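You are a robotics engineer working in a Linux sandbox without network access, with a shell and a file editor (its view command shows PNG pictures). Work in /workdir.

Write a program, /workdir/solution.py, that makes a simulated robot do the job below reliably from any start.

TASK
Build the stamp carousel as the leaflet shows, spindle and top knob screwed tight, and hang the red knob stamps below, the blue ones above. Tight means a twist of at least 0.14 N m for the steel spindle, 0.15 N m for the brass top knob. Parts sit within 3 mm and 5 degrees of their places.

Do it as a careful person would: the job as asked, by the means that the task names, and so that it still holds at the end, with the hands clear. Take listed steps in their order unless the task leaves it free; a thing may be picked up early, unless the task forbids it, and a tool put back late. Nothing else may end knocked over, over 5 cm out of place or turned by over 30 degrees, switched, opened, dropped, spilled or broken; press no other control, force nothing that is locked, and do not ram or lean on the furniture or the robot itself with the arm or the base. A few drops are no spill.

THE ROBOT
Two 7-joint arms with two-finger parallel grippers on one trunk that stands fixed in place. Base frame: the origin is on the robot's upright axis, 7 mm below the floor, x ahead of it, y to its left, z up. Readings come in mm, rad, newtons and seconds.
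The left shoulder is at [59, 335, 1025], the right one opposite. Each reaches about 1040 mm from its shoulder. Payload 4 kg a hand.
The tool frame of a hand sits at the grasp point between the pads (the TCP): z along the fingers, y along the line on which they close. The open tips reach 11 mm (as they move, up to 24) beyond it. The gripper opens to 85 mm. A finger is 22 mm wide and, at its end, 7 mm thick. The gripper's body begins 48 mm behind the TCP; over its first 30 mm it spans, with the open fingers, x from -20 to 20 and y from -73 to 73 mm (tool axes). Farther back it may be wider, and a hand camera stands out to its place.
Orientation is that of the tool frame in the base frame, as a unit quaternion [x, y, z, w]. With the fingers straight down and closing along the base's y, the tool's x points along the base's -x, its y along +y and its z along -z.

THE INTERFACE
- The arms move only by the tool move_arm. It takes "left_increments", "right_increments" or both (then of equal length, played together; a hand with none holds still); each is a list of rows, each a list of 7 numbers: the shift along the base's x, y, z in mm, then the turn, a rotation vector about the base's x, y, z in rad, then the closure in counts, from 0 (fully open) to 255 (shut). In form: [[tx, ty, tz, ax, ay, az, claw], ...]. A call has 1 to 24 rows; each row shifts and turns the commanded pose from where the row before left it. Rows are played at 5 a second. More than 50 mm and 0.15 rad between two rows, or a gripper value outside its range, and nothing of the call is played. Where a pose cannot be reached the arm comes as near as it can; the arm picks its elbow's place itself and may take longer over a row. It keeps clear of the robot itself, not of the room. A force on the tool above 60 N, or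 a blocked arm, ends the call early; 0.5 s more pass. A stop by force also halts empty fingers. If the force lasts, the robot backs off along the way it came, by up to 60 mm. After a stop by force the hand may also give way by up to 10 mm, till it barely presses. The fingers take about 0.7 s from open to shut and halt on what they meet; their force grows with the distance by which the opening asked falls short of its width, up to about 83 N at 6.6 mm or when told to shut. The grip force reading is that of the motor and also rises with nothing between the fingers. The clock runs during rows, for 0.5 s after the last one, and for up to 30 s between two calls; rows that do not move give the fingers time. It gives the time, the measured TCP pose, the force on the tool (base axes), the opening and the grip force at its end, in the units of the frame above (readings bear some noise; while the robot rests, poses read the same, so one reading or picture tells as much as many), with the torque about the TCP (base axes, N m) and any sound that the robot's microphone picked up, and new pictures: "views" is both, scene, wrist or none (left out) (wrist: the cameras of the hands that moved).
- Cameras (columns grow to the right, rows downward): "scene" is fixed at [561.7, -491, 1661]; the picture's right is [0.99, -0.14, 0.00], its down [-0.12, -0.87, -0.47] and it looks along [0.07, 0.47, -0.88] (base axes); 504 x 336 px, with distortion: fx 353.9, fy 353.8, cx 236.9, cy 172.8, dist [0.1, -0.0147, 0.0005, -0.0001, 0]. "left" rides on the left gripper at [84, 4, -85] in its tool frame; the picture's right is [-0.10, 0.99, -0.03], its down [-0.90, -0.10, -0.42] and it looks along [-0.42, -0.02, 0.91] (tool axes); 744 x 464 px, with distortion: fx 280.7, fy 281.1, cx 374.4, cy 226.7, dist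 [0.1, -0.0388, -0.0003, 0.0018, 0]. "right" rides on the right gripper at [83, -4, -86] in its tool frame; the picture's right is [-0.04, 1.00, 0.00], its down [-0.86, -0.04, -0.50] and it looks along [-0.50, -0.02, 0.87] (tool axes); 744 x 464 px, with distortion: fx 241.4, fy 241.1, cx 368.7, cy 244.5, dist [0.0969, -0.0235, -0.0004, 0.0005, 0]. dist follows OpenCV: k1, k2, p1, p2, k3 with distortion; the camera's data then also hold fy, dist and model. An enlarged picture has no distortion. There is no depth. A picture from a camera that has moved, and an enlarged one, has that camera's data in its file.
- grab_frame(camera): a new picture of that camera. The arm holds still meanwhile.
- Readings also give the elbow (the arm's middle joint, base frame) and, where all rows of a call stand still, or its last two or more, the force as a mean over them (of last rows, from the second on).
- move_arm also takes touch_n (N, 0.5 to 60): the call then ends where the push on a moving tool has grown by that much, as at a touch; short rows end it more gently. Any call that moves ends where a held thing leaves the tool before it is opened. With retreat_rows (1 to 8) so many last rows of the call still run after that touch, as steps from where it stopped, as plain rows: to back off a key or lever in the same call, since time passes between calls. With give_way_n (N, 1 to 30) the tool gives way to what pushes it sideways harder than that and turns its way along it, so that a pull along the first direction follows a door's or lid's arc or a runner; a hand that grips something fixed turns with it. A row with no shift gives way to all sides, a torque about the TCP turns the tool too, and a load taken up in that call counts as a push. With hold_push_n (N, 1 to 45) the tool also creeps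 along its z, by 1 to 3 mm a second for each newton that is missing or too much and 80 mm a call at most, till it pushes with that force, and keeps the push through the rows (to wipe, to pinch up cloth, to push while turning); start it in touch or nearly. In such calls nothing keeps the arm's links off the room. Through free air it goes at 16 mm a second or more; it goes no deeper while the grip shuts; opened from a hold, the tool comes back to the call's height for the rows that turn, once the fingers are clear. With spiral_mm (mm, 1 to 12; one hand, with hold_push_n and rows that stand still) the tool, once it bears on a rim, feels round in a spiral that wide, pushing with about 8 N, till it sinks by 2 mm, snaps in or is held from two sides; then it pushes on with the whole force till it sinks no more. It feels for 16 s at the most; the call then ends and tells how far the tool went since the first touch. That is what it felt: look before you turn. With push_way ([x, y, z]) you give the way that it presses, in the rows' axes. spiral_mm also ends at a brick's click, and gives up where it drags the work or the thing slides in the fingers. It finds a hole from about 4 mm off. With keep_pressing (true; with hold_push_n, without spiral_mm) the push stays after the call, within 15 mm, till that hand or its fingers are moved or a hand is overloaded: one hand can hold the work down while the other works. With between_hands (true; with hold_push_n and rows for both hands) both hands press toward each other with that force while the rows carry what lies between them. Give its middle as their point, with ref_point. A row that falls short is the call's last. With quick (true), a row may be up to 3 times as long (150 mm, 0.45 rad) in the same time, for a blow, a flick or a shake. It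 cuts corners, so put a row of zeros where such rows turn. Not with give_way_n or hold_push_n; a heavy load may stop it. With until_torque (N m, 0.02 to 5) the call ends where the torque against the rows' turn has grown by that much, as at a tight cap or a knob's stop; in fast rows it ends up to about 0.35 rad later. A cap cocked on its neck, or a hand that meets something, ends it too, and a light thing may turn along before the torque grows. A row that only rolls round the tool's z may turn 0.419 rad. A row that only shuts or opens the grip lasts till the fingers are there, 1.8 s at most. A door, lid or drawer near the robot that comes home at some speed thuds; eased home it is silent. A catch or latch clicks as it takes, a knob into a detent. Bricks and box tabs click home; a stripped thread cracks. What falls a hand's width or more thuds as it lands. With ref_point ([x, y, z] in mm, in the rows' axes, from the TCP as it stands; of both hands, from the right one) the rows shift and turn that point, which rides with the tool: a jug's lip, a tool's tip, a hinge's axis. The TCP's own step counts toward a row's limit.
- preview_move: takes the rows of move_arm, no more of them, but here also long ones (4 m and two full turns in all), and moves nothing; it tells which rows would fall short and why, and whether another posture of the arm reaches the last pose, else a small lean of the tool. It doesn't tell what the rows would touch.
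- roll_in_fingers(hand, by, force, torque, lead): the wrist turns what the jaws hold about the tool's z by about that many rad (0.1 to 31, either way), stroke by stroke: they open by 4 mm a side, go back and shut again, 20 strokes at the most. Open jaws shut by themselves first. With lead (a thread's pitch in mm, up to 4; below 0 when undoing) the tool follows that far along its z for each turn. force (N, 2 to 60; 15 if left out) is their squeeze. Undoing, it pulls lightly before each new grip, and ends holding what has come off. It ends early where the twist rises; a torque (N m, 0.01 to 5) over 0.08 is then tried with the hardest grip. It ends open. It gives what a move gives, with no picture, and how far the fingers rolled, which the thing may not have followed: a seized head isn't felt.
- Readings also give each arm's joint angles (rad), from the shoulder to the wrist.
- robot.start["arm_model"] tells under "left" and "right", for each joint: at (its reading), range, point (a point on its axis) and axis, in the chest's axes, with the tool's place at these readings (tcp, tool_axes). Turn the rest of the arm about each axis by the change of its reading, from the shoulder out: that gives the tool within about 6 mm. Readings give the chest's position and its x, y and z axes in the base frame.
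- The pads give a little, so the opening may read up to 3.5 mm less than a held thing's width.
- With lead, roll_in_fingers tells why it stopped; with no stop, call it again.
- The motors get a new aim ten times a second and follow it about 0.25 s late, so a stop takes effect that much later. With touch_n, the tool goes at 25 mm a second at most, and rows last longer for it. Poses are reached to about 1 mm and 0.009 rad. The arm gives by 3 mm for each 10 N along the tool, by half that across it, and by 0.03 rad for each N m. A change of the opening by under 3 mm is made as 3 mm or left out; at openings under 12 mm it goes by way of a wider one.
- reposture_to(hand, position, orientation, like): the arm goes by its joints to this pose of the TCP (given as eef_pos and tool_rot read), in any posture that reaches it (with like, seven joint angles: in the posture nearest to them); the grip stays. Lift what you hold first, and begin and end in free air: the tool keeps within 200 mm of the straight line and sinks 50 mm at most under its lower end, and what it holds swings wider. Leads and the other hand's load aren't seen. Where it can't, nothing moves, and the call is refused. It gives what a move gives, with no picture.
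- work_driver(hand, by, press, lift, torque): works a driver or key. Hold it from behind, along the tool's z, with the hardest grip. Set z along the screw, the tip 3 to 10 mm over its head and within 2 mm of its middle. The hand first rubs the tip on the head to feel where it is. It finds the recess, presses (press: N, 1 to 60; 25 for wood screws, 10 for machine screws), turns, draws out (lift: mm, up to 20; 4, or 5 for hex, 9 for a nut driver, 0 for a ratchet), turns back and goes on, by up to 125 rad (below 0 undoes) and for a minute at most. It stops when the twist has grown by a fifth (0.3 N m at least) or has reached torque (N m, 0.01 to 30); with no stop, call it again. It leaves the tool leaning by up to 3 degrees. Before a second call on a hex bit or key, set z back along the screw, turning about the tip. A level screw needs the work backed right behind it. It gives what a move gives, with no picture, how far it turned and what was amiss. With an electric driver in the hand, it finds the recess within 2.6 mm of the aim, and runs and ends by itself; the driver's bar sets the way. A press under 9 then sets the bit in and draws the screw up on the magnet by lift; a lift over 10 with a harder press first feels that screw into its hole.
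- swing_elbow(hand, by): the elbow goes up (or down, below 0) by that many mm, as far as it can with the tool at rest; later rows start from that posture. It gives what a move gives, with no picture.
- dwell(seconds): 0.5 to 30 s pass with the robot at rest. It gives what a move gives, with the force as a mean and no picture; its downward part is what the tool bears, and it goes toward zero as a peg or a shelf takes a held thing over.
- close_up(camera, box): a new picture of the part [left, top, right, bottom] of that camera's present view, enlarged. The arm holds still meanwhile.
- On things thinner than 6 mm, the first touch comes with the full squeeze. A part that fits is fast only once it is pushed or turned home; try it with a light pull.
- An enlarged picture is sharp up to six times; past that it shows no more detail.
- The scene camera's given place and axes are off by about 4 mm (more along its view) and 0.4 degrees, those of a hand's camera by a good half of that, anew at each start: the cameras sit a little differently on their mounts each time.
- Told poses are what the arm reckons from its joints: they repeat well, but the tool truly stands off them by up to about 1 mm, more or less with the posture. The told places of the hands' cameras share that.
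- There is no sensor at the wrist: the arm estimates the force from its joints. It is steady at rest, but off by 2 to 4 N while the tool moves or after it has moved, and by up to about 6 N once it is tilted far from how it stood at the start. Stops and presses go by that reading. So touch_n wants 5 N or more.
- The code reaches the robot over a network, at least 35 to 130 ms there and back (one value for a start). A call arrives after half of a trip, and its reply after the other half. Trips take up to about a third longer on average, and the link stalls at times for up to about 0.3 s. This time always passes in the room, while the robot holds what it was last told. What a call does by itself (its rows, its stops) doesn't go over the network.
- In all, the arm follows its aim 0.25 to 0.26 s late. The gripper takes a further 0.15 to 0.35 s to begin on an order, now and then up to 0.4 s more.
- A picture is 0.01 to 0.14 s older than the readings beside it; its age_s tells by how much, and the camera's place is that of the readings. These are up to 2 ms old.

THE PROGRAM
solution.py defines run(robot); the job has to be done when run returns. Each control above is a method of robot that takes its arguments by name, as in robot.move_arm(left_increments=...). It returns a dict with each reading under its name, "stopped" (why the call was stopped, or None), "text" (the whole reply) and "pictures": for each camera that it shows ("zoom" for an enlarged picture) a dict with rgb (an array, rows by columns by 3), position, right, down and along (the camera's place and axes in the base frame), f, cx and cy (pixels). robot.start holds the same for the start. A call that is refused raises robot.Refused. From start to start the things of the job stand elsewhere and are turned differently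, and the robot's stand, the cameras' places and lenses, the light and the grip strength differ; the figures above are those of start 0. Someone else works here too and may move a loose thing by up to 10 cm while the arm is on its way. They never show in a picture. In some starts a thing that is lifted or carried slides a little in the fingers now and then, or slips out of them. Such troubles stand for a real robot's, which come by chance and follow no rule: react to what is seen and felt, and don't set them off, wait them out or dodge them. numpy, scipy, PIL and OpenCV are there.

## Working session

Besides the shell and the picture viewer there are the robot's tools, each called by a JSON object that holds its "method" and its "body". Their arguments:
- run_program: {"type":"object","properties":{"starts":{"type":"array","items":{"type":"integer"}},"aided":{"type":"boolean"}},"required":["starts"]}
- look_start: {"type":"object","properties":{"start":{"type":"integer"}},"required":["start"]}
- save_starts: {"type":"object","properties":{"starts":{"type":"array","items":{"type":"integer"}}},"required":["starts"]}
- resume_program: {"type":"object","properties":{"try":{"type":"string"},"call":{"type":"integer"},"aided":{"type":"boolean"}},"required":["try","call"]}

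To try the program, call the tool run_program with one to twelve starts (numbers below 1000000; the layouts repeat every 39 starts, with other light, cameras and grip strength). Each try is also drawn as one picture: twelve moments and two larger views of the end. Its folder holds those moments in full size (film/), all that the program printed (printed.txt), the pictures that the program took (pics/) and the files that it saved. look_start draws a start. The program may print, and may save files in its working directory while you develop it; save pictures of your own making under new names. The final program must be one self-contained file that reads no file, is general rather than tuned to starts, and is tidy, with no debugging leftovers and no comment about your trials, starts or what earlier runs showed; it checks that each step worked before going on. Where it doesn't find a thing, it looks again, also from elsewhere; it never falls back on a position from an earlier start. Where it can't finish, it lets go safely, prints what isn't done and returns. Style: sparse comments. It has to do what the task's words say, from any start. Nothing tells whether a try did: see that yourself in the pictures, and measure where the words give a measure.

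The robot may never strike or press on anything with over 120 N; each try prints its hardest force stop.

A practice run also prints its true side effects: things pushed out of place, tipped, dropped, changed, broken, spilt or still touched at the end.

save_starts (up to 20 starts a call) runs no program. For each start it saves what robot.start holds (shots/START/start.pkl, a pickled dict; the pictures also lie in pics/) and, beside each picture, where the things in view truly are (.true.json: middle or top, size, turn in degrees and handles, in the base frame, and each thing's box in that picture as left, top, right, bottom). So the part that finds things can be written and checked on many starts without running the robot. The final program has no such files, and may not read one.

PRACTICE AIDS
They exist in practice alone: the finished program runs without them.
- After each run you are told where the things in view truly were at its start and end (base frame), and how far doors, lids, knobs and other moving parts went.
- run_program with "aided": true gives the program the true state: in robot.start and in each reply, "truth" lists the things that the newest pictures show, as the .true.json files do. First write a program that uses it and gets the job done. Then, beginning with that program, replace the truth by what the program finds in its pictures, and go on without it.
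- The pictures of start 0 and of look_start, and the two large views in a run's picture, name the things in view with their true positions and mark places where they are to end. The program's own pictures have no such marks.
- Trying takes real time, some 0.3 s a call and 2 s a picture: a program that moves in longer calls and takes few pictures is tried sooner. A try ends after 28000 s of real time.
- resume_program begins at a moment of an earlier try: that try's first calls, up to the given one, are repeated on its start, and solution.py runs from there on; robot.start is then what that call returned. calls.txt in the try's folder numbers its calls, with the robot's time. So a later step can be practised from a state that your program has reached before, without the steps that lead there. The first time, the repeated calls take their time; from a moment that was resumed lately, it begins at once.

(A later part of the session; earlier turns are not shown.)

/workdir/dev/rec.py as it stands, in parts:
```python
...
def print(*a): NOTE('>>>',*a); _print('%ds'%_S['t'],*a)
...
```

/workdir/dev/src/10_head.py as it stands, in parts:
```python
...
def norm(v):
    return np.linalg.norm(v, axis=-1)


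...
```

{"method": "run_program", "body": {"starts": [157,158,159,160,161,162,163,164,165,166]}}

```text
start 157: the program ran to its end; ended at 1144 s after 519 calls; force stops 0; side effects: none; picture: runs/035_start157/film.png
truly, at the start (base frame, mm): iron carousel foot middle [445.0, 102.0, 773.0], turned -91.0 degrees; brass spacer tube middle [358.0, 269.0, 780.0], turned -125.0 degrees; large slotted wheel middle [536.0, 349.0, 767.0], turned -158.0 degrees; red knob stamp middle [367.0, -136.0, 786.0], turned -104.0 degrees; red knob stamp middle [374.0, -201.0, 786.0], turned -86.0 degrees; red knob stamp middle [499.0, -130.0, 786.0], turned -54.0 degrees; red knob stamp middle [488.0, -193.0, 786.0], turned 2.0 degrees; red knob stamp middle [501.0, -40.0, 786.0], turned -124.0 degrees; black spacer tube middle [296.0, 82.0, 778.0], turned 77.0 degrees; small slotted wheel middle [315.0, 422.0, 767.0], turned 28.0 degrees; blue knob stamp middle [545.0, 146.0, 786.0], turned -148.0 degrees; blue knob stamp middle [345.0, 80.0, 786.0], turned -75.0 degrees; blue knob stamp middle [555.0, -162.0, 786.0], turned 106.0 degrees; blue knob stamp middle [580.0, -99.0, 786.0], turned -61.0 degrees; steel spindle middle [570.0, 210.0, 846.0], turned 153.0 degrees; brass top knob middle [287.0, 256.0, 760.0], turned 103.0 degrees
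truly, at the end (base frame, mm): iron carousel foot middle [445.0, 103.0, 773.0], turned -111.0 degrees; brass spacer tube middle [445.0, 103.0, 820.0], turned -134.0 degrees; large slotted wheel middle [445.0, 103.0, 856.0], turned -81.0 degrees; red knob stamp middle [503.0, 94.0, 835.0], turned -128.0 degrees; red knob stamp middle [453.0, 44.0, 835.0], turned -77.0 degrees; red knob stamp middle [403.0, 145.0, 835.0], turned -69.0 degrees; red knob stamp middle [393.0, 76.0, 835.0], turned 106.0 degrees; red knob stamp middle [472.0, 155.0, 835.0], turned -136.0 degrees; black spacer tube middle [445.0, 103.0, 897.0], turned 83.0 degrees; small slotted wheel middle [445.0, 103.0, 938.0], turned -9.0 degrees; blue knob stamp middle [483.0, 97.0, 917.0], turned -172.0 degrees; blue knob stamp middle [451.0, 141.0, 917.0], turned 155.0 degrees; blue knob stamp middle [439.0, 65.0, 917.0], turned 158.0 degrees; blue knob stamp middle [407.0, 108.0, 917.0], turned -114.0 degrees; steel spindle middle [445.0, 103.0, 869.0], turned 117.0 degrees; brass top knob middle [445.0, 103.0, 963.0], turned 79.0 degrees
Setback: the part left the fingers.
Setback: the red stamp is not where it was.
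The carousel is built and all stamps hang on it.

start 158: the program ran to its end; ended at 1084 s after 456 calls; force stops 0; side effects: none; picture: runs/035_start158/film.png
truly, at the start (base frame, mm): iron carousel foot middle [518.0, 64.0, 763.0], turned -101.0 degrees; brass spacer tube middle [431.0, 154.0, 771.0], turned 65.0 degrees; large slotted wheel middle [597.0, 294.0, 758.0], turned 35.0 degrees; red knob stamp middle [544.0, -342.0, 769.0], turned -79.0 degrees; red knob stamp middle [458.0, -244.0, 776.0], turned 19.0 degrees; red knob stamp middle [363.0, -109.0, 772.0], turned 60.0 degrees; red knob stamp middle [620.0, 9.0, 776.0], turned -156.0 degrees; red knob stamp middle [399.0, 72.0, 776.0], turned 29.0 degrees; black spacer tube middle [696.0, 39.0, 768.0], turned 85.0 degrees; small slotted wheel middle [416.0, 331.0, 758.0], turned 121.0 degrees; blue knob stamp middle [648.0, -160.0, 776.0], turned -104.0 degrees; blue knob stamp middle [532.0, 165.0, 776.0], turned -4.0 degrees; blue knob stamp middle [397.0, -293.0, 769.0], turned 85.0 degrees; blue knob stamp middle [360.0, -31.0, 769.0], turned 36.0 degrees; steel spindle middle [655.0, 164.0, 837.0], turned 104.0 degrees; brass top knob middle [370.0, 199.0, 751.0], turned 112.0 degrees
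truly, at the end (base frame, mm): iron carousel foot middle [517.0, 64.0, 763.0], turned -109.0 degrees; brass spacer tube middle [517.0, 64.0, 811.0], turned 44.0 degrees; large slotted wheel middle [517.0, 64.0, 847.0], turned 124.0 degrees; red knob stamp middle [461.0, 48.0, 826.0], turned -33.0 degrees; red knob stamp middle [516.0, 5.0, 826.0], turned 32.0 degrees; red knob stamp middle [484.0, 113.0, 826.0], turned 137.0 degrees; red knob stamp middle [572.0, 45.0, 826.0], turned -176.0 degrees; red knob stamp middle [552.0, 110.0, 826.0], turned -24.0 degrees; black spacer tube middle [517.0, 64.0, 888.0], turned 75.0 degrees; small slotted wheel middle [517.0, 64.0, 929.0], turned 107.0 degrees; blue knob stamp middle [481.0, 53.0, 908.0], turned -117.0 degrees; blue knob stamp middle [554.0, 75.0, 908.0], turned -48.0 degrees; blue knob stamp middle [529.0, 27.0, 908.0], turned 163.0 degrees; blue knob stamp middle [506.0, 101.0, 908.0], turned 38.0 degrees; steel spindle middle [517.0, 64.0, 860.0], turned 118.0 degrees; brass top knob middle [517.0, 64.0, 954.0], turned 155.0 degrees
The carousel is built and all stamps hang on it.

start 159: the program ran to its end; ended at 1104 s after 471 calls; force stops 0; side effects: none; picture: runs/035_start159/film.png
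truly, at the start (base frame, mm): iron carousel foot middle [448.0, 55.0, 760.0], turned -46.0 degrees; brass spacer tube middle [384.0, 195.0, 767.0], turned -110.0 degrees; large slotted wheel middle [569.0, 276.0, 754.0], turned 42.0 degrees; red knob stamp middle [478.0, -273.0, 773.0], turned 166.0 degrees; red knob stamp middle [550.0, -171.0, 773.0], turned 160.0 degrees; red knob stamp middle [339.0, -226.0, 768.0], turned 57.0 degrees; red knob stamp middle [386.0, -113.0, 773.0], turned -129.0 degrees; red knob stamp middle [610.0, -194.0, 773.0], turned 68.0 degrees; black spacer tube middle [573.0, 13.0, 772.0], turned 94.0 degrees; small slotted wheel middle [390.0, 297.0, 754.0], turned -7.0 degrees; blue knob stamp middle [386.0, -336.0, 765.0], turned 125.0 degrees; blue knob stamp middle [588.0, 70.0, 773.0], turned 25.0 degrees; blue knob stamp middle [466.0, -125.0, 773.0], turned 26.0 degrees; blue knob stamp middle [654.0, 1.0, 773.0], turned 74.0 degrees; steel spindle middle [639.0, 139.0, 833.0], turned 25.0 degrees; brass top knob middle [615.0, -90.0, 755.0], turned -131.0 degrees
truly, at the end (base frame, mm): iron carousel foot middle [447.0, 56.0, 760.0], turned -55.0 degrees; brass spacer tube middle [448.0, 56.0, 807.0], turned -105.0 degrees; large slotted wheel middle [447.0, 56.0, 843.0], turned 15.0 degrees; red knob stamp middle [504.0, 72.0, 822.0], turned -164.0 degrees; red knob stamp middle [393.0, 77.0, 822.0], turned 154.0 degrees; red knob stamp middle [450.0, 114.0, 822.0], turned 83.0 degrees; red knob stamp middle [480.0, 7.0, 822.0], turned -111.0 degrees; red knob stamp middle [411.0, 11.0, 822.0], turned 118.0 degrees; black spacer tube middle [448.0, 56.0, 884.0], turned 70.0 degrees; small slotted wheel middle [448.0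, 56.0, 925.0], turned -20.0 degrees; blue knob stamp middle [483.0, 43.0, 904.0], turned -101.0 degrees; blue knob stamp middle [461.0, 93.0, 904.0], turned -40.0 degrees; blue knob stamp middle [433.0, 21.0, 904.0], turned 51.0 degrees; blue knob stamp middle [412.0, 69.0, 904.0], turned 82.0 degrees; steel spindle middle [447.0, 56.0, 856.0], turned 54.0 degrees; brass top knob middle [447.0, 56.0, 950.0], turned -41.0 degrees
The carousel is built and all stamps hang on it.

start 160: the program ran to its end; ended at 1090 s after 441 calls; force stops 0; side effects: none; picture: runs/035_start160/film.png
truly, at the start (base frame, mm): iron carousel foot middle [354.0, -82.0, 758.0], turned 7.0 degrees; brass spacer tube middle [458.0, 52.0, 765.0], turned -95.0 degrees; large slotted wheel middle [550.0, 212.0, 752.0], turned -5.0 degrees; red knob stamp middle [387.0, 92.0, 771.0], turned -144.0 degrees; red knob stamp middle [304.0, -377.0, 771.0], turned 98.0 degrees; red knob stamp middle [481.0, -416.0, 763.0], turned 120.0 degrees; red knob stamp middle [552.0, -73.0, 771.0], turned 88.0 degrees; red knob stamp middle [438.0, -243.0, 771.0], turned 76.0 degrees; black spacer tube middle [366.0, -204.0, 770.0], turned 17.0 degrees; small slotted wheel middle [380.0, 218.0, 752.0], turned -7.0 degrees; blue knob stamp middle [605.0, -68.0, 771.0], turned -16.0 degrees; blue knob stamp middle [556.0, -329.0, 771.0], turned 72.0 degrees; blue knob stamp middle [394.0, -362.0, 771.0], turned -63.0 degrees; blue knob stamp middle [475.0, -111.0, 771.0], turned 43.0 degrees; steel spindle middle [578.0, 39.0, 833.0], turned -93.0 degrees; brass top knob middle [311.0, 296.0, 745.0], turned -57.0 degrees
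truly, at the end (base frame, mm): iron carousel foot middle [354.0, -81.0, 758.0], turned -3.0 degrees; large slotted wheel middle [354.0, -81.0, 843.0], turned -45.0 degrees; red knob stamp middle [345.0, -22.0, 821.0], turned 167.0 degrees; red knob stamp middle [396.0, -124.0, 821.0], turned 82.0 degrees; red knob stamp middle [296.0, -72.0, 821.0], turned 125.0 degrees; red knob stamp middle [408.0, -53.0, 821.0], turned 115.0 degrees; red knob stamp middle [328.0, -134.0, 821.0], turned 65.0 degrees; black spacer tube middle [355.0, -81.0, 885.0], turned -23.0 degrees; small slotted wheel middle [354.0, -81.0, 926.0], turned -9.0 degrees; blue knob stamp middle [360.0, -42.0, 905.0], turned 21.0 degrees; blue knob stamp middle [393.0, -88.0, 905.0], turned 48.0 degrees; blue knob stamp middle [316.0, -75.0, 905.0], turned -102.0 degrees; blue knob stamp middle [348.0, -120.0, 905.0], turned 109.0 degrees; steel spindle middle [354.0, -81.0, 856.0], turned -126.0 degrees; brass top knob middle [354.0, -81.0, 952.0], turned -74.0 degrees
The carousel is built and all stamps hang on it.

start 161: the program ran to its end; ended at 1379 s after 646 calls; force stops 0; side effects: none; picture: runs/035_start161/film.png
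truly, at the start (base frame, mm): iron carousel foot middle [550.0, 48.0, 762.0], turned -92.0 degrees; brass spacer tube middle [551.0, 240.0, 770.0], turned 123.0 degrees; large slotted wheel middle [629.0, 348.0, 756.0], turned -3.0 degrees; red knob stamp middle [439.0, 27.0, 775.0], turned -21.0 degrees; red knob stamp middle [400.0, -72.0, 775.0], turned 139.0 degrees; red knob stamp middle [640.0, -78.0, 775.0], turned 46.0 degrees; red knob stamp middle [550.0, -84.0, 775.0], turned 141.0 degrees; red knob stamp middle [416.0, -275.0, 775.0], turned 176.0 degrees; black spacer tube middle [467.0, -36.0, 775.0], turned 10.0 degrees; small slotted wheel middle [434.0, 245.0, 756.0], turned -52.0 degrees; blue knob stamp middle [631.0, -193.0, 775.0], turned 177.0 degrees; blue knob stamp middle [619.0, -248.0, 775.0], turned -15.0 degrees; blue knob stamp middle [662.0, -247.0, 775.0], turned -10.0 degrees; blue knob stamp middle [490.0, -284.0, 775.0], turned -119.0 degrees; steel spindle middle [663.0, 135.0, 836.0], turned -52.0 degrees; brass top knob middle [676.0, 10.0, 757.0], turned -57.0 degrees
truly, at the end (base frame, mm): iron carousel foot middle [550.0, 49.0, 762.0], turned -95.0 degrees; brass spacer tube middle [550.0, 48.0, 810.0], turned 120.0 degrees; large slotted wheel middle [550.0, 48.0, 846.0], turned -50.0 degrees; red knob stamp middle [546.0, 107.0, 825.0], turned 10.0 degrees; red knob stamp middle [604.0, 70.0, 825.0], turned -170.0 degrees; red knob stamp middle [588.0, 4.0, 825.0], turned 53.0 degrees; red knob stamp middle [519.0, -1.0, 825.0], turned 168.0 degrees; red knob stamp middle [493.0, 62.0, 825.0], turned -137.0 degrees; black spacer tube middle [550.0, 48.0, 887.0], turned 83.0 degrees; small slotted wheel middle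 [550.0, 48.0, 928.0], turned -51.0 degrees; blue knob stamp middle [580.0, 73.0, 906.0], turned -174.0 degrees; blue knob stamp middle [520.0, 24.0, 906.0], turned -6.0 degrees; blue knob stamp middle [525.0, 78.0, 906.0], turned -76.0 degrees; blue knob stamp middle [575.0, 19.0, 906.0], turned -20.0 degrees; steel spindle middle [550.0, 49.0, 859.0], turned 136.0 degrees; brass top knob middle [550.0, 49.0, 953.0], turned 131.0 degrees
Setback: the part left the fingers.
Setback: the part left the fingers.
Setback: the part left the fingers.
Setback: the small wheel is not on the carousel.
The carousel is built and all stamps hang on it.

start 162: the program ran to its end; ended at 1147 s after 480 calls; force stops 0; side effects: none; picture: runs/035_start162/film.png
truly, at the start (base frame, mm): iron carousel foot middle [493.0, -13.0, 768.0], turned 77.0 degrees; brass spacer tube middle [486.0, 75.0, 776.0], turned 64.0 degrees; large slotted wheel middle [543.0, 275.0, 763.0], turned 44.0 degrees; red knob stamp middle [370.0, 51.0, 781.0], turned 136.0 degrees; red knob stamp middle [474.0, -218.0, 781.0], turned 79.0 degrees; red knob stamp middle [598.0, -323.0, 781.0], turned -117.0 degrees; red knob stamp middle [405.0, -340.0, 781.0], turned -162.0 degrees; red knob stamp middle [347.0, -37.0, 781.0], turned 10.0 degrees; black spacer tube middle [318.0, 38.0, 773.0], turned -28.0 degrees; small slotted wheel middle [367.0, 231.0, 763.0], turned 93.0 degrees; blue knob stamp middle [570.0, -285.0, 781.0], turned -152.0 degrees; blue knob stamp middle [600.0, -72.0, 781.0], turned -142.0 degrees; blue knob stamp middle [405.0, -132.0, 781.0], turned -91.0 degrees; blue knob stamp middle [620.0, -142.0, 781.0], turned 105.0 degrees; steel spindle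 middle [571.0, 91.0, 843.0], turned -137.0 degrees; brass top knob middle [307.0, -151.0, 756.0], turned -76.0 degrees
truly, at the end (base frame, mm): iron carousel foot middle [493.0, -13.0, 768.0], turned 71.0 degrees; brass spacer tube middle [493.0, -13.0, 817.0], turned 160.0 degrees; large slotted wheel middle [493.0, -13.0, 853.0], turned 9.0 degrees; red knob stamp middle [503.0, 45.0, 831.0], turned 141.0 degrees; red knob stamp middle [441.0, 13.0, 831.0], turned 37.0 degrees; red knob stamp middle [451.0, -55.0, 831.0], turned -47.0 degrees; red knob stamp middle [520.0, -66.0, 831.0], turned -120.0 degrees; red knob stamp middle [552.0, -4.0, 831.0], turned -11.0 degrees; black spacer tube middle [493.0, -13.0, 894.0], turned -22.0 degrees; small slotted wheel middle [493.0, -13.0, 936.0], turned 81.0 degrees; blue knob stamp middle [533.0, -19.0, 914.0], turned 162.0 degrees; blue knob stamp middle [499.0, 26.0, 914.0], turned -61.0 degrees; blue knob stamp middle [487.0, -51.0, 914.0], turned -101.0 degrees; blue knob stamp middle [455.0, -7.0, 914.0], turned -113.0 degrees; steel spindle middle [493.0, -13.0, 866.0], turned -35.0 degrees; brass top knob middle [493.0, -13.0, 961.0], turned -9.0 degrees
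Setback: the part left the fingers.
The carousel is built and all stamps hang on it.

start 163: the program ran to its end; ended at 1060 s after 455 calls; force stops 0; side effects: none; picture: runs/035_start163/film.png
truly, at the start (base frame, mm): iron carousel foot middle [503.0, -54.0, 759.0], turned 9.0 degrees; brass spacer tube middle [462.0, 244.0, 767.0], turned -140.0 degrees; large slotted wheel middle [550.0, 332.0, 753.0], turned -161.0 degrees; red knob stamp middle [334.0, -92.0, 772.0], turned -28.0 degrees; red knob stamp middle [268.0, -262.0, 768.0], turned 105.0 degrees; red knob stamp middle [296.0, 41.0, 768.0], turned 19.0 degrees; red knob stamp middle [302.0, -151.0, 772.0], turned 58.0 degrees; red knob stamp middle [563.0, -195.0, 772.0], turned -44.0 degrees; black spacer tube middle [352.0, 133.0, 772.0], turned -17.0 degrees; small slotted wheel middle [382.0, 359.0, 753.0], turned -107.0 degrees; blue knob stamp middle [535.0, 144.0, 772.0], turned -133.0 degrees; blue knob stamp middle [419.0, -219.0, 772.0], turned 162.0 degrees; blue knob stamp middle [466.0, -159.0, 772.0], turned 5.0 degrees; blue knob stamp middle [507.0, -241.0, 772.0], turned 141.0 degrees; steel spindle middle [591.0, 152.0, 835.0], turned 10.0 degrees; brass top knob middle [333.0, 86.0, 754.0], turned 160.0 degrees
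truly, at the end (base frame, mm): iron carousel foot middle [502.0, -54.0, 759.0], turned 0.0 degrees; brass spacer tube middle [502.0, -54.0, 808.0], turned -149.0 degrees; large slotted wheel middle [502.0, -54.0, 845.0], turned -87.0 degrees; red knob stamp middle [560.0, -69.0, 823.0], turned -72.0 degrees; red knob stamp middle [534.0, -3.0, 823.0], turned -152.0 degrees; red knob stamp middle [464.0, -8.0, 823.0], turned 43.0 degrees; red knob stamp middle [505.0, -114.0, 823.0], turned 48.0 degrees; red knob stamp middle [446.0, -76.0, 823.0], turned -23.0 degrees; black spacer tube middle [502.0, -54.0, 887.0], turned -26.0 degrees; small slotted wheel middle [502.0, -54.0, 928.0], turned 147.0 degrees; blue knob stamp middle [469.0, -33.0, 907.0], turned -121.0 degrees; blue knob stamp middle [523.0, -21.0, 907.0], turned 175.0 degrees; blue knob stamp middle [536.0, -76.0, 907.0], turned 78.0 degrees; blue knob stamp middle [481.0, -87.0, 907.0], turned 168.0 degrees; steel spindle middle [502.0, -54.0, 858.0], turned 43.0 degrees; brass top knob middle [502.0, -54.0, 954.0], turned -166.0 degrees
The carousel is built and all stamps hang on it.

start 164: the program ran to its end; ended at 1143 s after 485 calls; force stops 0; side effects: none; picture: runs/035_start164/film.png
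truly, at the start (base frame, mm): iron carousel foot middle [430.0, 96.0, 773.0], turned -102.0 degrees; brass spacer tube middle [561.0, -12.0, 781.0], turned 122.0 degrees; large slotted wheel middle [455.0, 353.0, 768.0], turned 66.0 degrees; red knob stamp middle [540.0, 142.0, 786.0], turned 107.0 degrees; red knob stamp middle [355.0, -130.0, 786.0], turned 135.0 degrees; red knob stamp middle [378.0, -206.0, 786.0], turned 25.0 degrees; red knob stamp middle [514.0, -73.0, 786.0], turned 59.0 degrees; red knob stamp middle [287.0, 99.0, 782.0], turned 64.0 degrees; black spacer tube middle [601.0, 85.0, 786.0], turned 92.0 degrees; small slotted wheel middle [309.0, 338.0, 768.0], turned 142.0 degrees; blue knob stamp middle [428.0, 216.0, 786.0], turned 137.0 degrees; blue knob stamp middle [578.0, -104.0, 786.0], turned 171.0 degrees; blue knob stamp middle [559.0, -152.0, 786.0], turned 141.0 degrees; blue knob stamp middle [409.0, -84.0, 786.0], turned -151.0 degrees; steel spindle middle [515.0, 251.0, 846.0], turned -123.0 degrees; brass top knob middle [302.0, 2.0, 761.0], turned 166.0 degrees
truly, at the end (base frame, mm): iron carousel foot middle [429.0, 97.0, 773.0], turned -103.0 degrees; brass spacer tube middle [429.0, 97.0, 820.0], turned -12.0 degrees; large slotted wheel middle [429.0, 97.0, 856.0], turned 53.0 degrees; red knob stamp middle [397.0, 144.0, 835.0], turned 82.0 degrees; red knob stamp middle [429.0, 40.0, 835.0], turned 135.0 degrees; red knob stamp middle [375.0, 80.0, 835.0], turned 42.0 degrees; red knob stamp middle [484.0, 79.0, 835.0], turned 39.0 degrees; red knob stamp middle [464.0, 144.0, 835.0], turned 54.0 degrees; black spacer tube middle [429.0, 97.0, 896.0], turned 76.0 degrees; small slotted wheel middle [429.0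, 97.0, 936.0], turned 108.0 degrees; blue knob stamp middle [418.0, 133.0, 915.0], turned 5.0 degrees; blue knob stamp middle [393.0, 86.0, 915.0], turned -38.0 degrees; blue knob stamp middle [441.0, 61.0, 915.0], turned -155.0 degrees; blue knob stamp middle [465.0, 109.0, 915.0], turned -74.0 degrees; steel spindle middle [429.0, 97.0, 868.0], turned -102.0 degrees; brass top knob middle [429.0, 97.0, 960.0], turned -114.0 degrees
Setback: the brass tube is not where it was.
The carousel is built and all stamps hang on it.

start 165: the program ran to its end; ended at 1000 s after 466 calls; force stops 0; side effects: none; picture: runs/035_start165/film.png
truly, at the start (base frame, mm): iron carousel foot middle [487.0, -76.0, 758.0], turned -83.0 degrees; brass spacer tube middle [322.0, -52.0, 766.0], turned 146.0 degrees; large slotted wheel middle [561.0, 253.0, 753.0], turned 150.0 degrees; red knob stamp middle [307.0, -281.0, 772.0], turned 171.0 degrees; red knob stamp middle [571.0, -393.0, 772.0], turned 29.0 degrees; red knob stamp middle [432.0, -418.0, 772.0], turned -20.0 degrees; red knob stamp middle [278.0, -400.0, 768.0], turned -104.0 degrees; red knob stamp middle [572.0, -173.0, 772.0], turned -85.0 degrees; black spacer tube middle [395.0, 109.0, 771.0], turned -123.0 degrees; small slotted wheel middle [369.0, 285.0, 751.0], turned -108.0 degrees; blue knob stamp middle [486.0, -281.0, 772.0], turned 166.0 degrees; blue knob stamp middle [324.0, -114.0, 772.0], turned -121.0 degrees; blue knob stamp middle [499.0, -421.0, 772.0], turned -31.0 degrees; blue knob stamp middle [363.0, -281.0, 772.0], turned 42.0 degrees; steel spindle middle [576.0, 16.0, 835.0], turned 30.0 degrees; brass top knob middle [390.0, 71.0, 754.0], turned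 -119.0 degrees
truly, at the end (base frame, mm): iron carousel foot middle [486.0, -75.0, 758.0], turned -87.0 degrees; brass spacer tube middle [486.0, -75.0, 808.0], turned 171.0 degrees; large slotted wheel middle [486.0, -76.0, 845.0], turned 139.0 degrees; red knob stamp middle [546.0, -81.0, 823.0], turned 91.0 degrees; red knob stamp middle [500.0, -134.0, 823.0], turned 86.0 degrees; red knob stamp middle [434.0, -106.0, 823.0], turned 25.0 degrees; red knob stamp middle [440.0, -36.0, 823.0], turned 52.0 degrees; red knob stamp middle [509.0, -20.0, 823.0], turned -48.0 degrees; black spacer tube middle [486.0, -75.0, 888.0], turned -114.0 degrees; small slotted wheel middle [486.0, -75.0, 930.0], turned 139.0 degrees; blue knob stamp middle [460.0, -106.0, 908.0], turned -176.0 degrees; blue knob stamp middle [516.0, -102.0, 908.0], turned -56.0 degrees; blue knob stamp middle [513.0, -46.0, 908.0], turned 3.0 degrees; blue knob stamp middle [456.0, -49.0, 908.0], turned -44.0 degrees; steel spindle middle [486.0, -75.0, 859.0], turned -136.0 degrees; brass top knob middle [486.0, -75.0, 956.0], turned 45.0 degrees
The carousel is built and all stamps hang on it.

start 166: the program ran to its end; ended at 1253 s after 548 calls; force stops 0; side effects: none; picture: runs/035_start166/film.png
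truly, at the start (base frame, mm): iron carousel foot middle [575.0, -72.0, 757.0], turned -73.0 degrees; brass spacer tube middle [387.0, -232.0, 765.0], turned -143.0 degrees; large slotted wheel middle [581.0, 157.0, 752.0], turned 89.0 degrees; red knob stamp middle [416.0, -66.0, 771.0], turned -119.0 degrees; red knob stamp middle [311.0, -360.0, 771.0], turned -142.0 degrees; red knob stamp middle [311.0, -48.0, 766.0], turned -22.0 degrees; red knob stamp middle [528.0, -386.0, 771.0], turned 92.0 degrees; red knob stamp middle [333.0, -264.0, 771.0], turned -10.0 degrees; black spacer tube middle [358.0, 77.0, 770.0], turned -137.0 degrees; small slotted wheel middle [408.0, 239.0, 752.0], turned 92.0 degrees; blue knob stamp middle [341.0, -136.0, 771.0], turned -50.0 degrees; blue knob stamp middle [583.0, -246.0, 771.0], turned -55.0 degrees; blue knob stamp middle [521.0, -310.0, 771.0], turned 137.0 degrees; blue knob stamp middle [601.0, -344.0, 771.0], turned 98.0 degrees; steel spindle middle [607.0, 37.0, 834.0], turned 100.0 degrees; brass top knob middle [427.0, -128.0, 753.0], turned -94.0 degrees
truly, at the end (base frame, mm): iron carousel foot middle [574.0, -72.0, 757.0], turned -76.0 degrees; large slotted wheel middle [574.0, -72.0, 844.0], turned 88.0 degrees; red knob stamp middle [633.0, -56.0, 822.0], turned -8.0 degrees; red knob stamp middle [608.0, -123.0, 822.0], turned 147.0 degrees; red knob stamp middle [577.0, -12.0, 822.0], turned 20.0 degrees; red knob stamp middle [518.0, -51.0, 822.0], turned 88.0 degrees; red knob stamp middle [537.0, -119.0, 822.0], turned -34.0 degrees; black spacer tube middle [574.0, -72.0, 886.0], turned 177.0 degrees; small slotted wheel middle [574.0, -72.0, 929.0], turned 34.0 degrees; blue knob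 stamp middle [607.0, -50.0, 907.0], turned -70.0 degrees; blue knob stamp middle [596.0, -105.0, 907.0], turned 40.0 degrees; blue knob stamp middle [541.0, -94.0, 907.0], turned 138.0 degrees; blue knob stamp middle [552.0, -39.0, 907.0], turned 26.0 degrees; steel spindle middle [574.0, -72.0, 857.0], turned 22.0 degrees; brass top knob middle [574.0, -72.0, 954.0], turned 174.0 degrees
Setback: the small wheel is not on the carousel.
The carousel is built and all stamps hang on it.
```

```bash
cd /workdir && ls runs/035_start160 runs/035_start160/film | head -40; sed -n 50,75p runs/035_start160/calls.txt | cut -c1-260
```

```text
runs/035_start160:
calls.txt
film
film.png
pics
printed.txt
solution.py

runs/035_start160/film:
00_0s.png
01_30s.png
02_49s.png
03_100s.png
04_225s.png
05_324s.png
06_407s.png
07_478s.png
08_592s.png
09_739s.png
10_898s.png
11_1090s.png
50 105.3 s move_arm
51 106.5 s move_arm
52 107.5 s move_arm
53 107.6 s close_up
54 107.7 s close_up
55 108.7 s move_arm
56 144.7 s roll_in_fingers
57 149.1 s move_arm
58 184.8 s roll_in_fingers
59 189.3 s move_arm
60 225.3 s roll_in_fingers
61 229.9 s move_arm
62 265.9 s roll_in_fingers
63 270.5 s move_arm
64 306.5 s roll_in_fingers
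65 311.1 s move_arm
66 323.7 s roll_in_fingers
67 325.7 s move_arm
68 327.3 s move_arm
69 330.2 s move_arm
70 332.4 s move_arm
71 333.6 s move_arm
72 334.9 s move_arm
73 336.5 s move_arm
74 336.6 s close_up
75 336.7 s close_up
```

View /workdir/runs/035_start160/film.png

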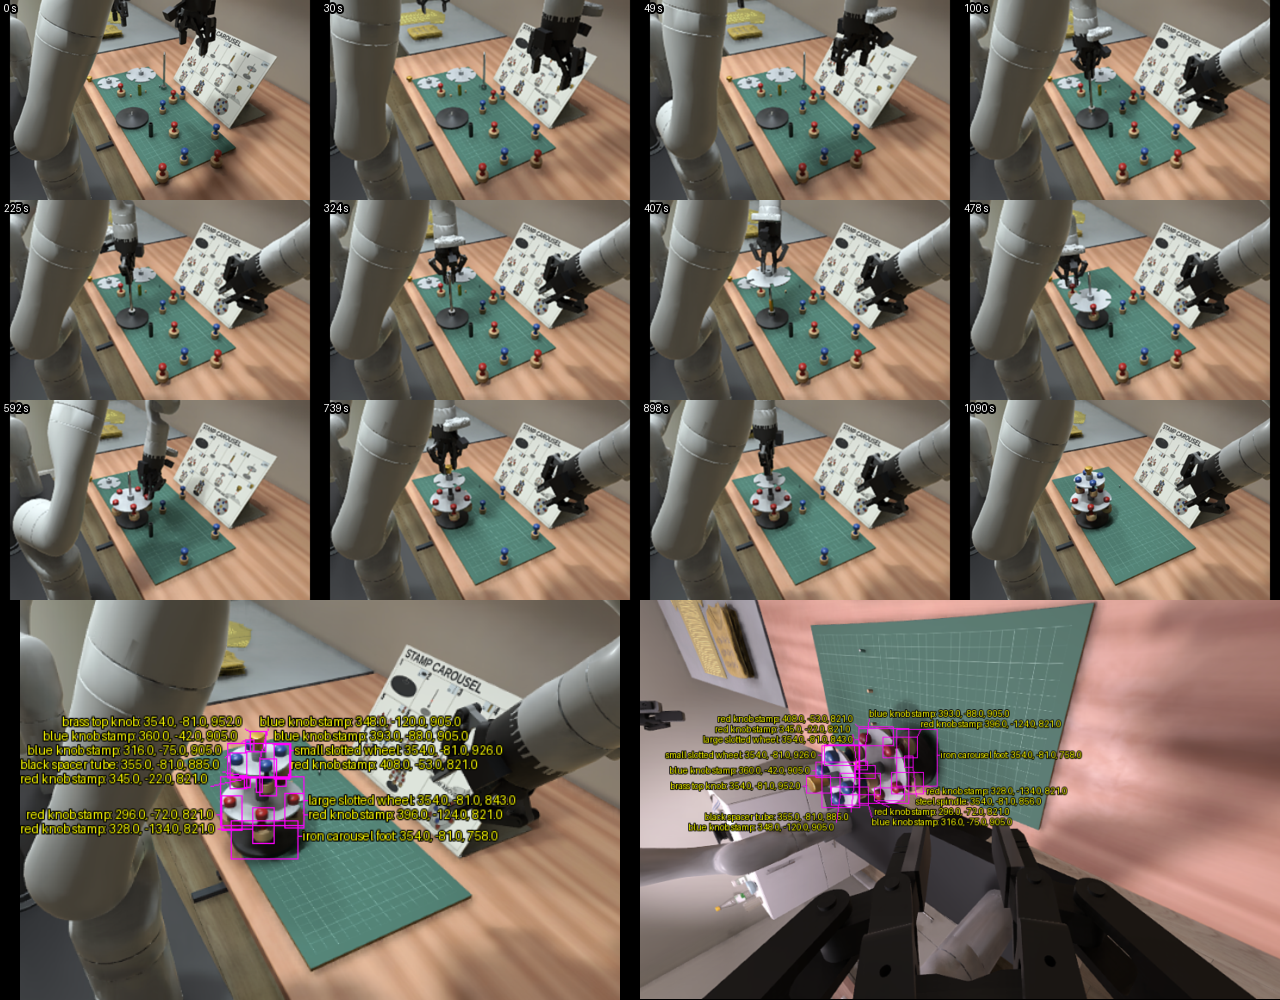

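View /workdir/runs/035_start166/film.png

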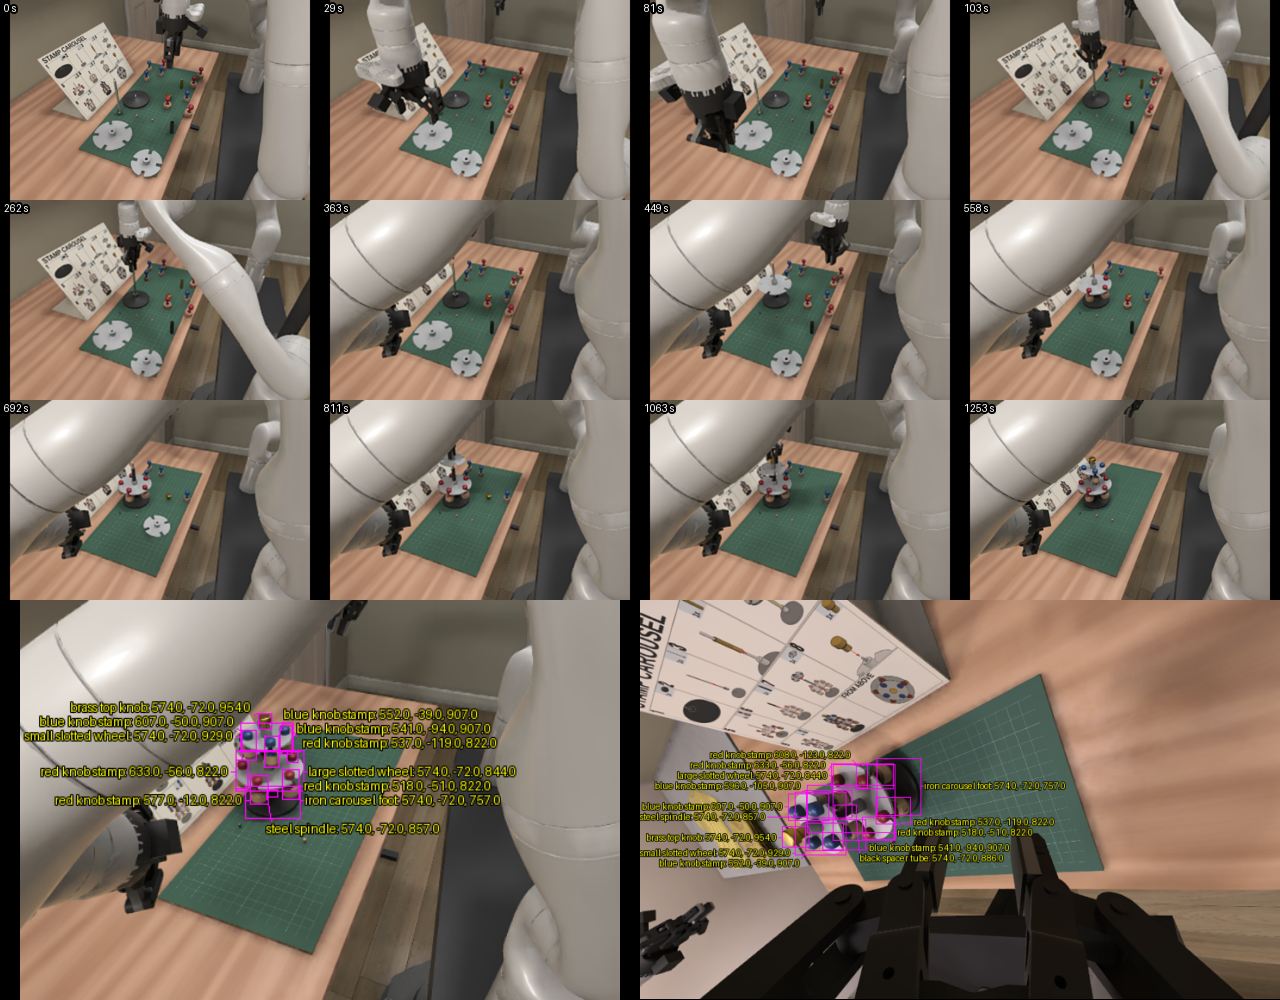

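View /workdir/runs/035_start161/film.png

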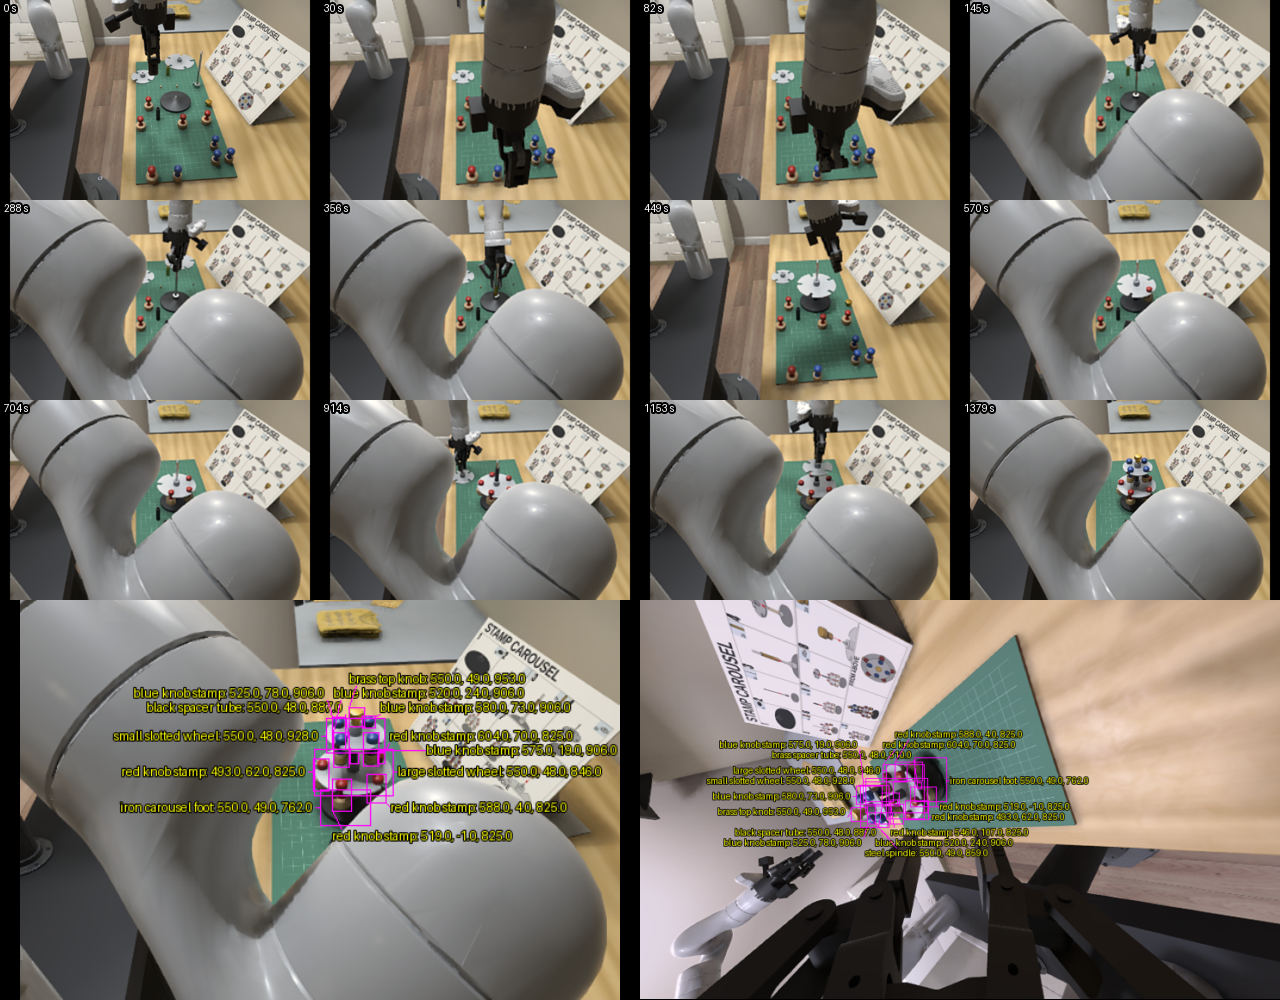

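```bash
cd /workdir && cat > /tmp/m.py <<'E'
import numpy as np
D={
157:((445,103,773),856,938,963,[(503,94),(453,44),(403,145),(393,76),(472,155)],[(483,97),(451,141),(439,65),(407,108)]),
158:((517,64,763),847,929,954,[(461,48),(516,5),(484,113),(572,45),(552,110)],[(481,53),(554,75),(529,27),(506,101)]),
159:((447,56,760),843,925,950,[(504,72),(393,77),(450,114),(480,7),(411,11)],[(483,43),(461,93),(433,21),(412,69)]),
160:((354,-81,758),843,926,952,[(345,-22),(396,-124),(296,-72),(408,-53),(328,-134)],[(360,-42),(393,-88),(316,-75),(348,-120)]),
161:((550,49,762),846,928,953,[(546,107),(604,70),(588,4),(519,-1),(493,62)],[(580,73),(520,24),(525,78),(575,19)]),
162:((493,-13,768),853,936,961,[(503,45),(441,13),(451,-55),(520,-66),(552,-4)],[(533,-19),(499,26),(487,-51),(455,-7)]),
163:((502,-54,759),845,928,954,[(560,-69),(534,-3),(464,-8),(505,-114),(446,-76)],[(469,-33),(523,-21),(536,-76),(481,-87)]),
164:((429,97,773),856,936,960,[(397,144),(429,40),(375,80),(484,79),(464,144)],[(418,133),(393,86),(441,61),(465,109)]),
165:((486,-75,758),845,930,956,[(546,-81),(500,-134),(434,-106),(440,-36),(509,-20)],[(460,-106),(516,-102),(513,-46),(456,-49)]),
166:((574,-72,757),844,929,954,[(633,-56),(608,-123),(577,-12),(518,-51),(537,-119)],[(607,-50),(596,-105),(541,-94),(552,-39)])}
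for k,(f,l,s,kn,R,B) in D.items():
    sc=(s-f[2])/174.5
    r=np.linalg.norm(np.array(R)-f[:2],axis=1)-62*sc; b=np.linalg.norm(np.array(B)-f[:2],axis=1)-41*sc
    print(k,'scale %.3f'%sc,'large %.1f knob %.1f'%((l-f[2])/sc,(kn-f[2])/sc),np.round(r,1),np.round(b,1))
E
python3 /tmp/m.py
```

```text
157 scale 0.946 large 87.8 knob 200.9 [ 0.1  0.9  0.8 -0.  -0. ] [-0.3 -0.3 -0.3 -0.4]
158 scale 0.951 large 88.3 knob 200.8 [-0.7  0.   0.1 -0.8 -1.2] [-1.4 -0.4 -0.1 -0.4]
159 scale 0.946 large 87.8 knob 200.9 [ 0.6 -0.7 -0.5  0.5 -1. ] [-0.5  0.8 -1.1 -1.4]
160 scale 0.963 large 88.3 knob 201.5 [-0.   0.4 -1.   1.1 -0.7] [-0.   0.2 -1.  -0. ]
161 scale 0.951 large 88.3 knob 200.8 [-0.8 -1.  -0.1 -0.1 -0.5] [-0.6  0.  -0.7  0. ]
162 scale 0.963 large 88.3 knob 200.5 [-0.8 -1.6 -0.3 -0.2 -0. ] [ 1. -0. -1. -1.]
163 scale 0.968 large 88.8 knob 201.3 [-0.1  0.2 -0.4  0.   0.1] [-0.6 -0.6  0.8 -0.6]
164 scale 0.934 large 88.9 knob 200.2 [-1.1 -0.9 -1.3 -0.   0.7] [-0.7 -0.7 -0.4 -0.4]
165 scale 0.986 large 88.3 knob 200.9 [-0.8 -0.5 -0.6 -0.8 -1.5] [ 0.  -0.1 -0.8 -0.7]
166 scale 0.986 large 88.3 knob 199.9 [ 0.   0.2 -1.  -1.3 -1.3] [-0.8 -0.8 -0.8 -0.8]
```

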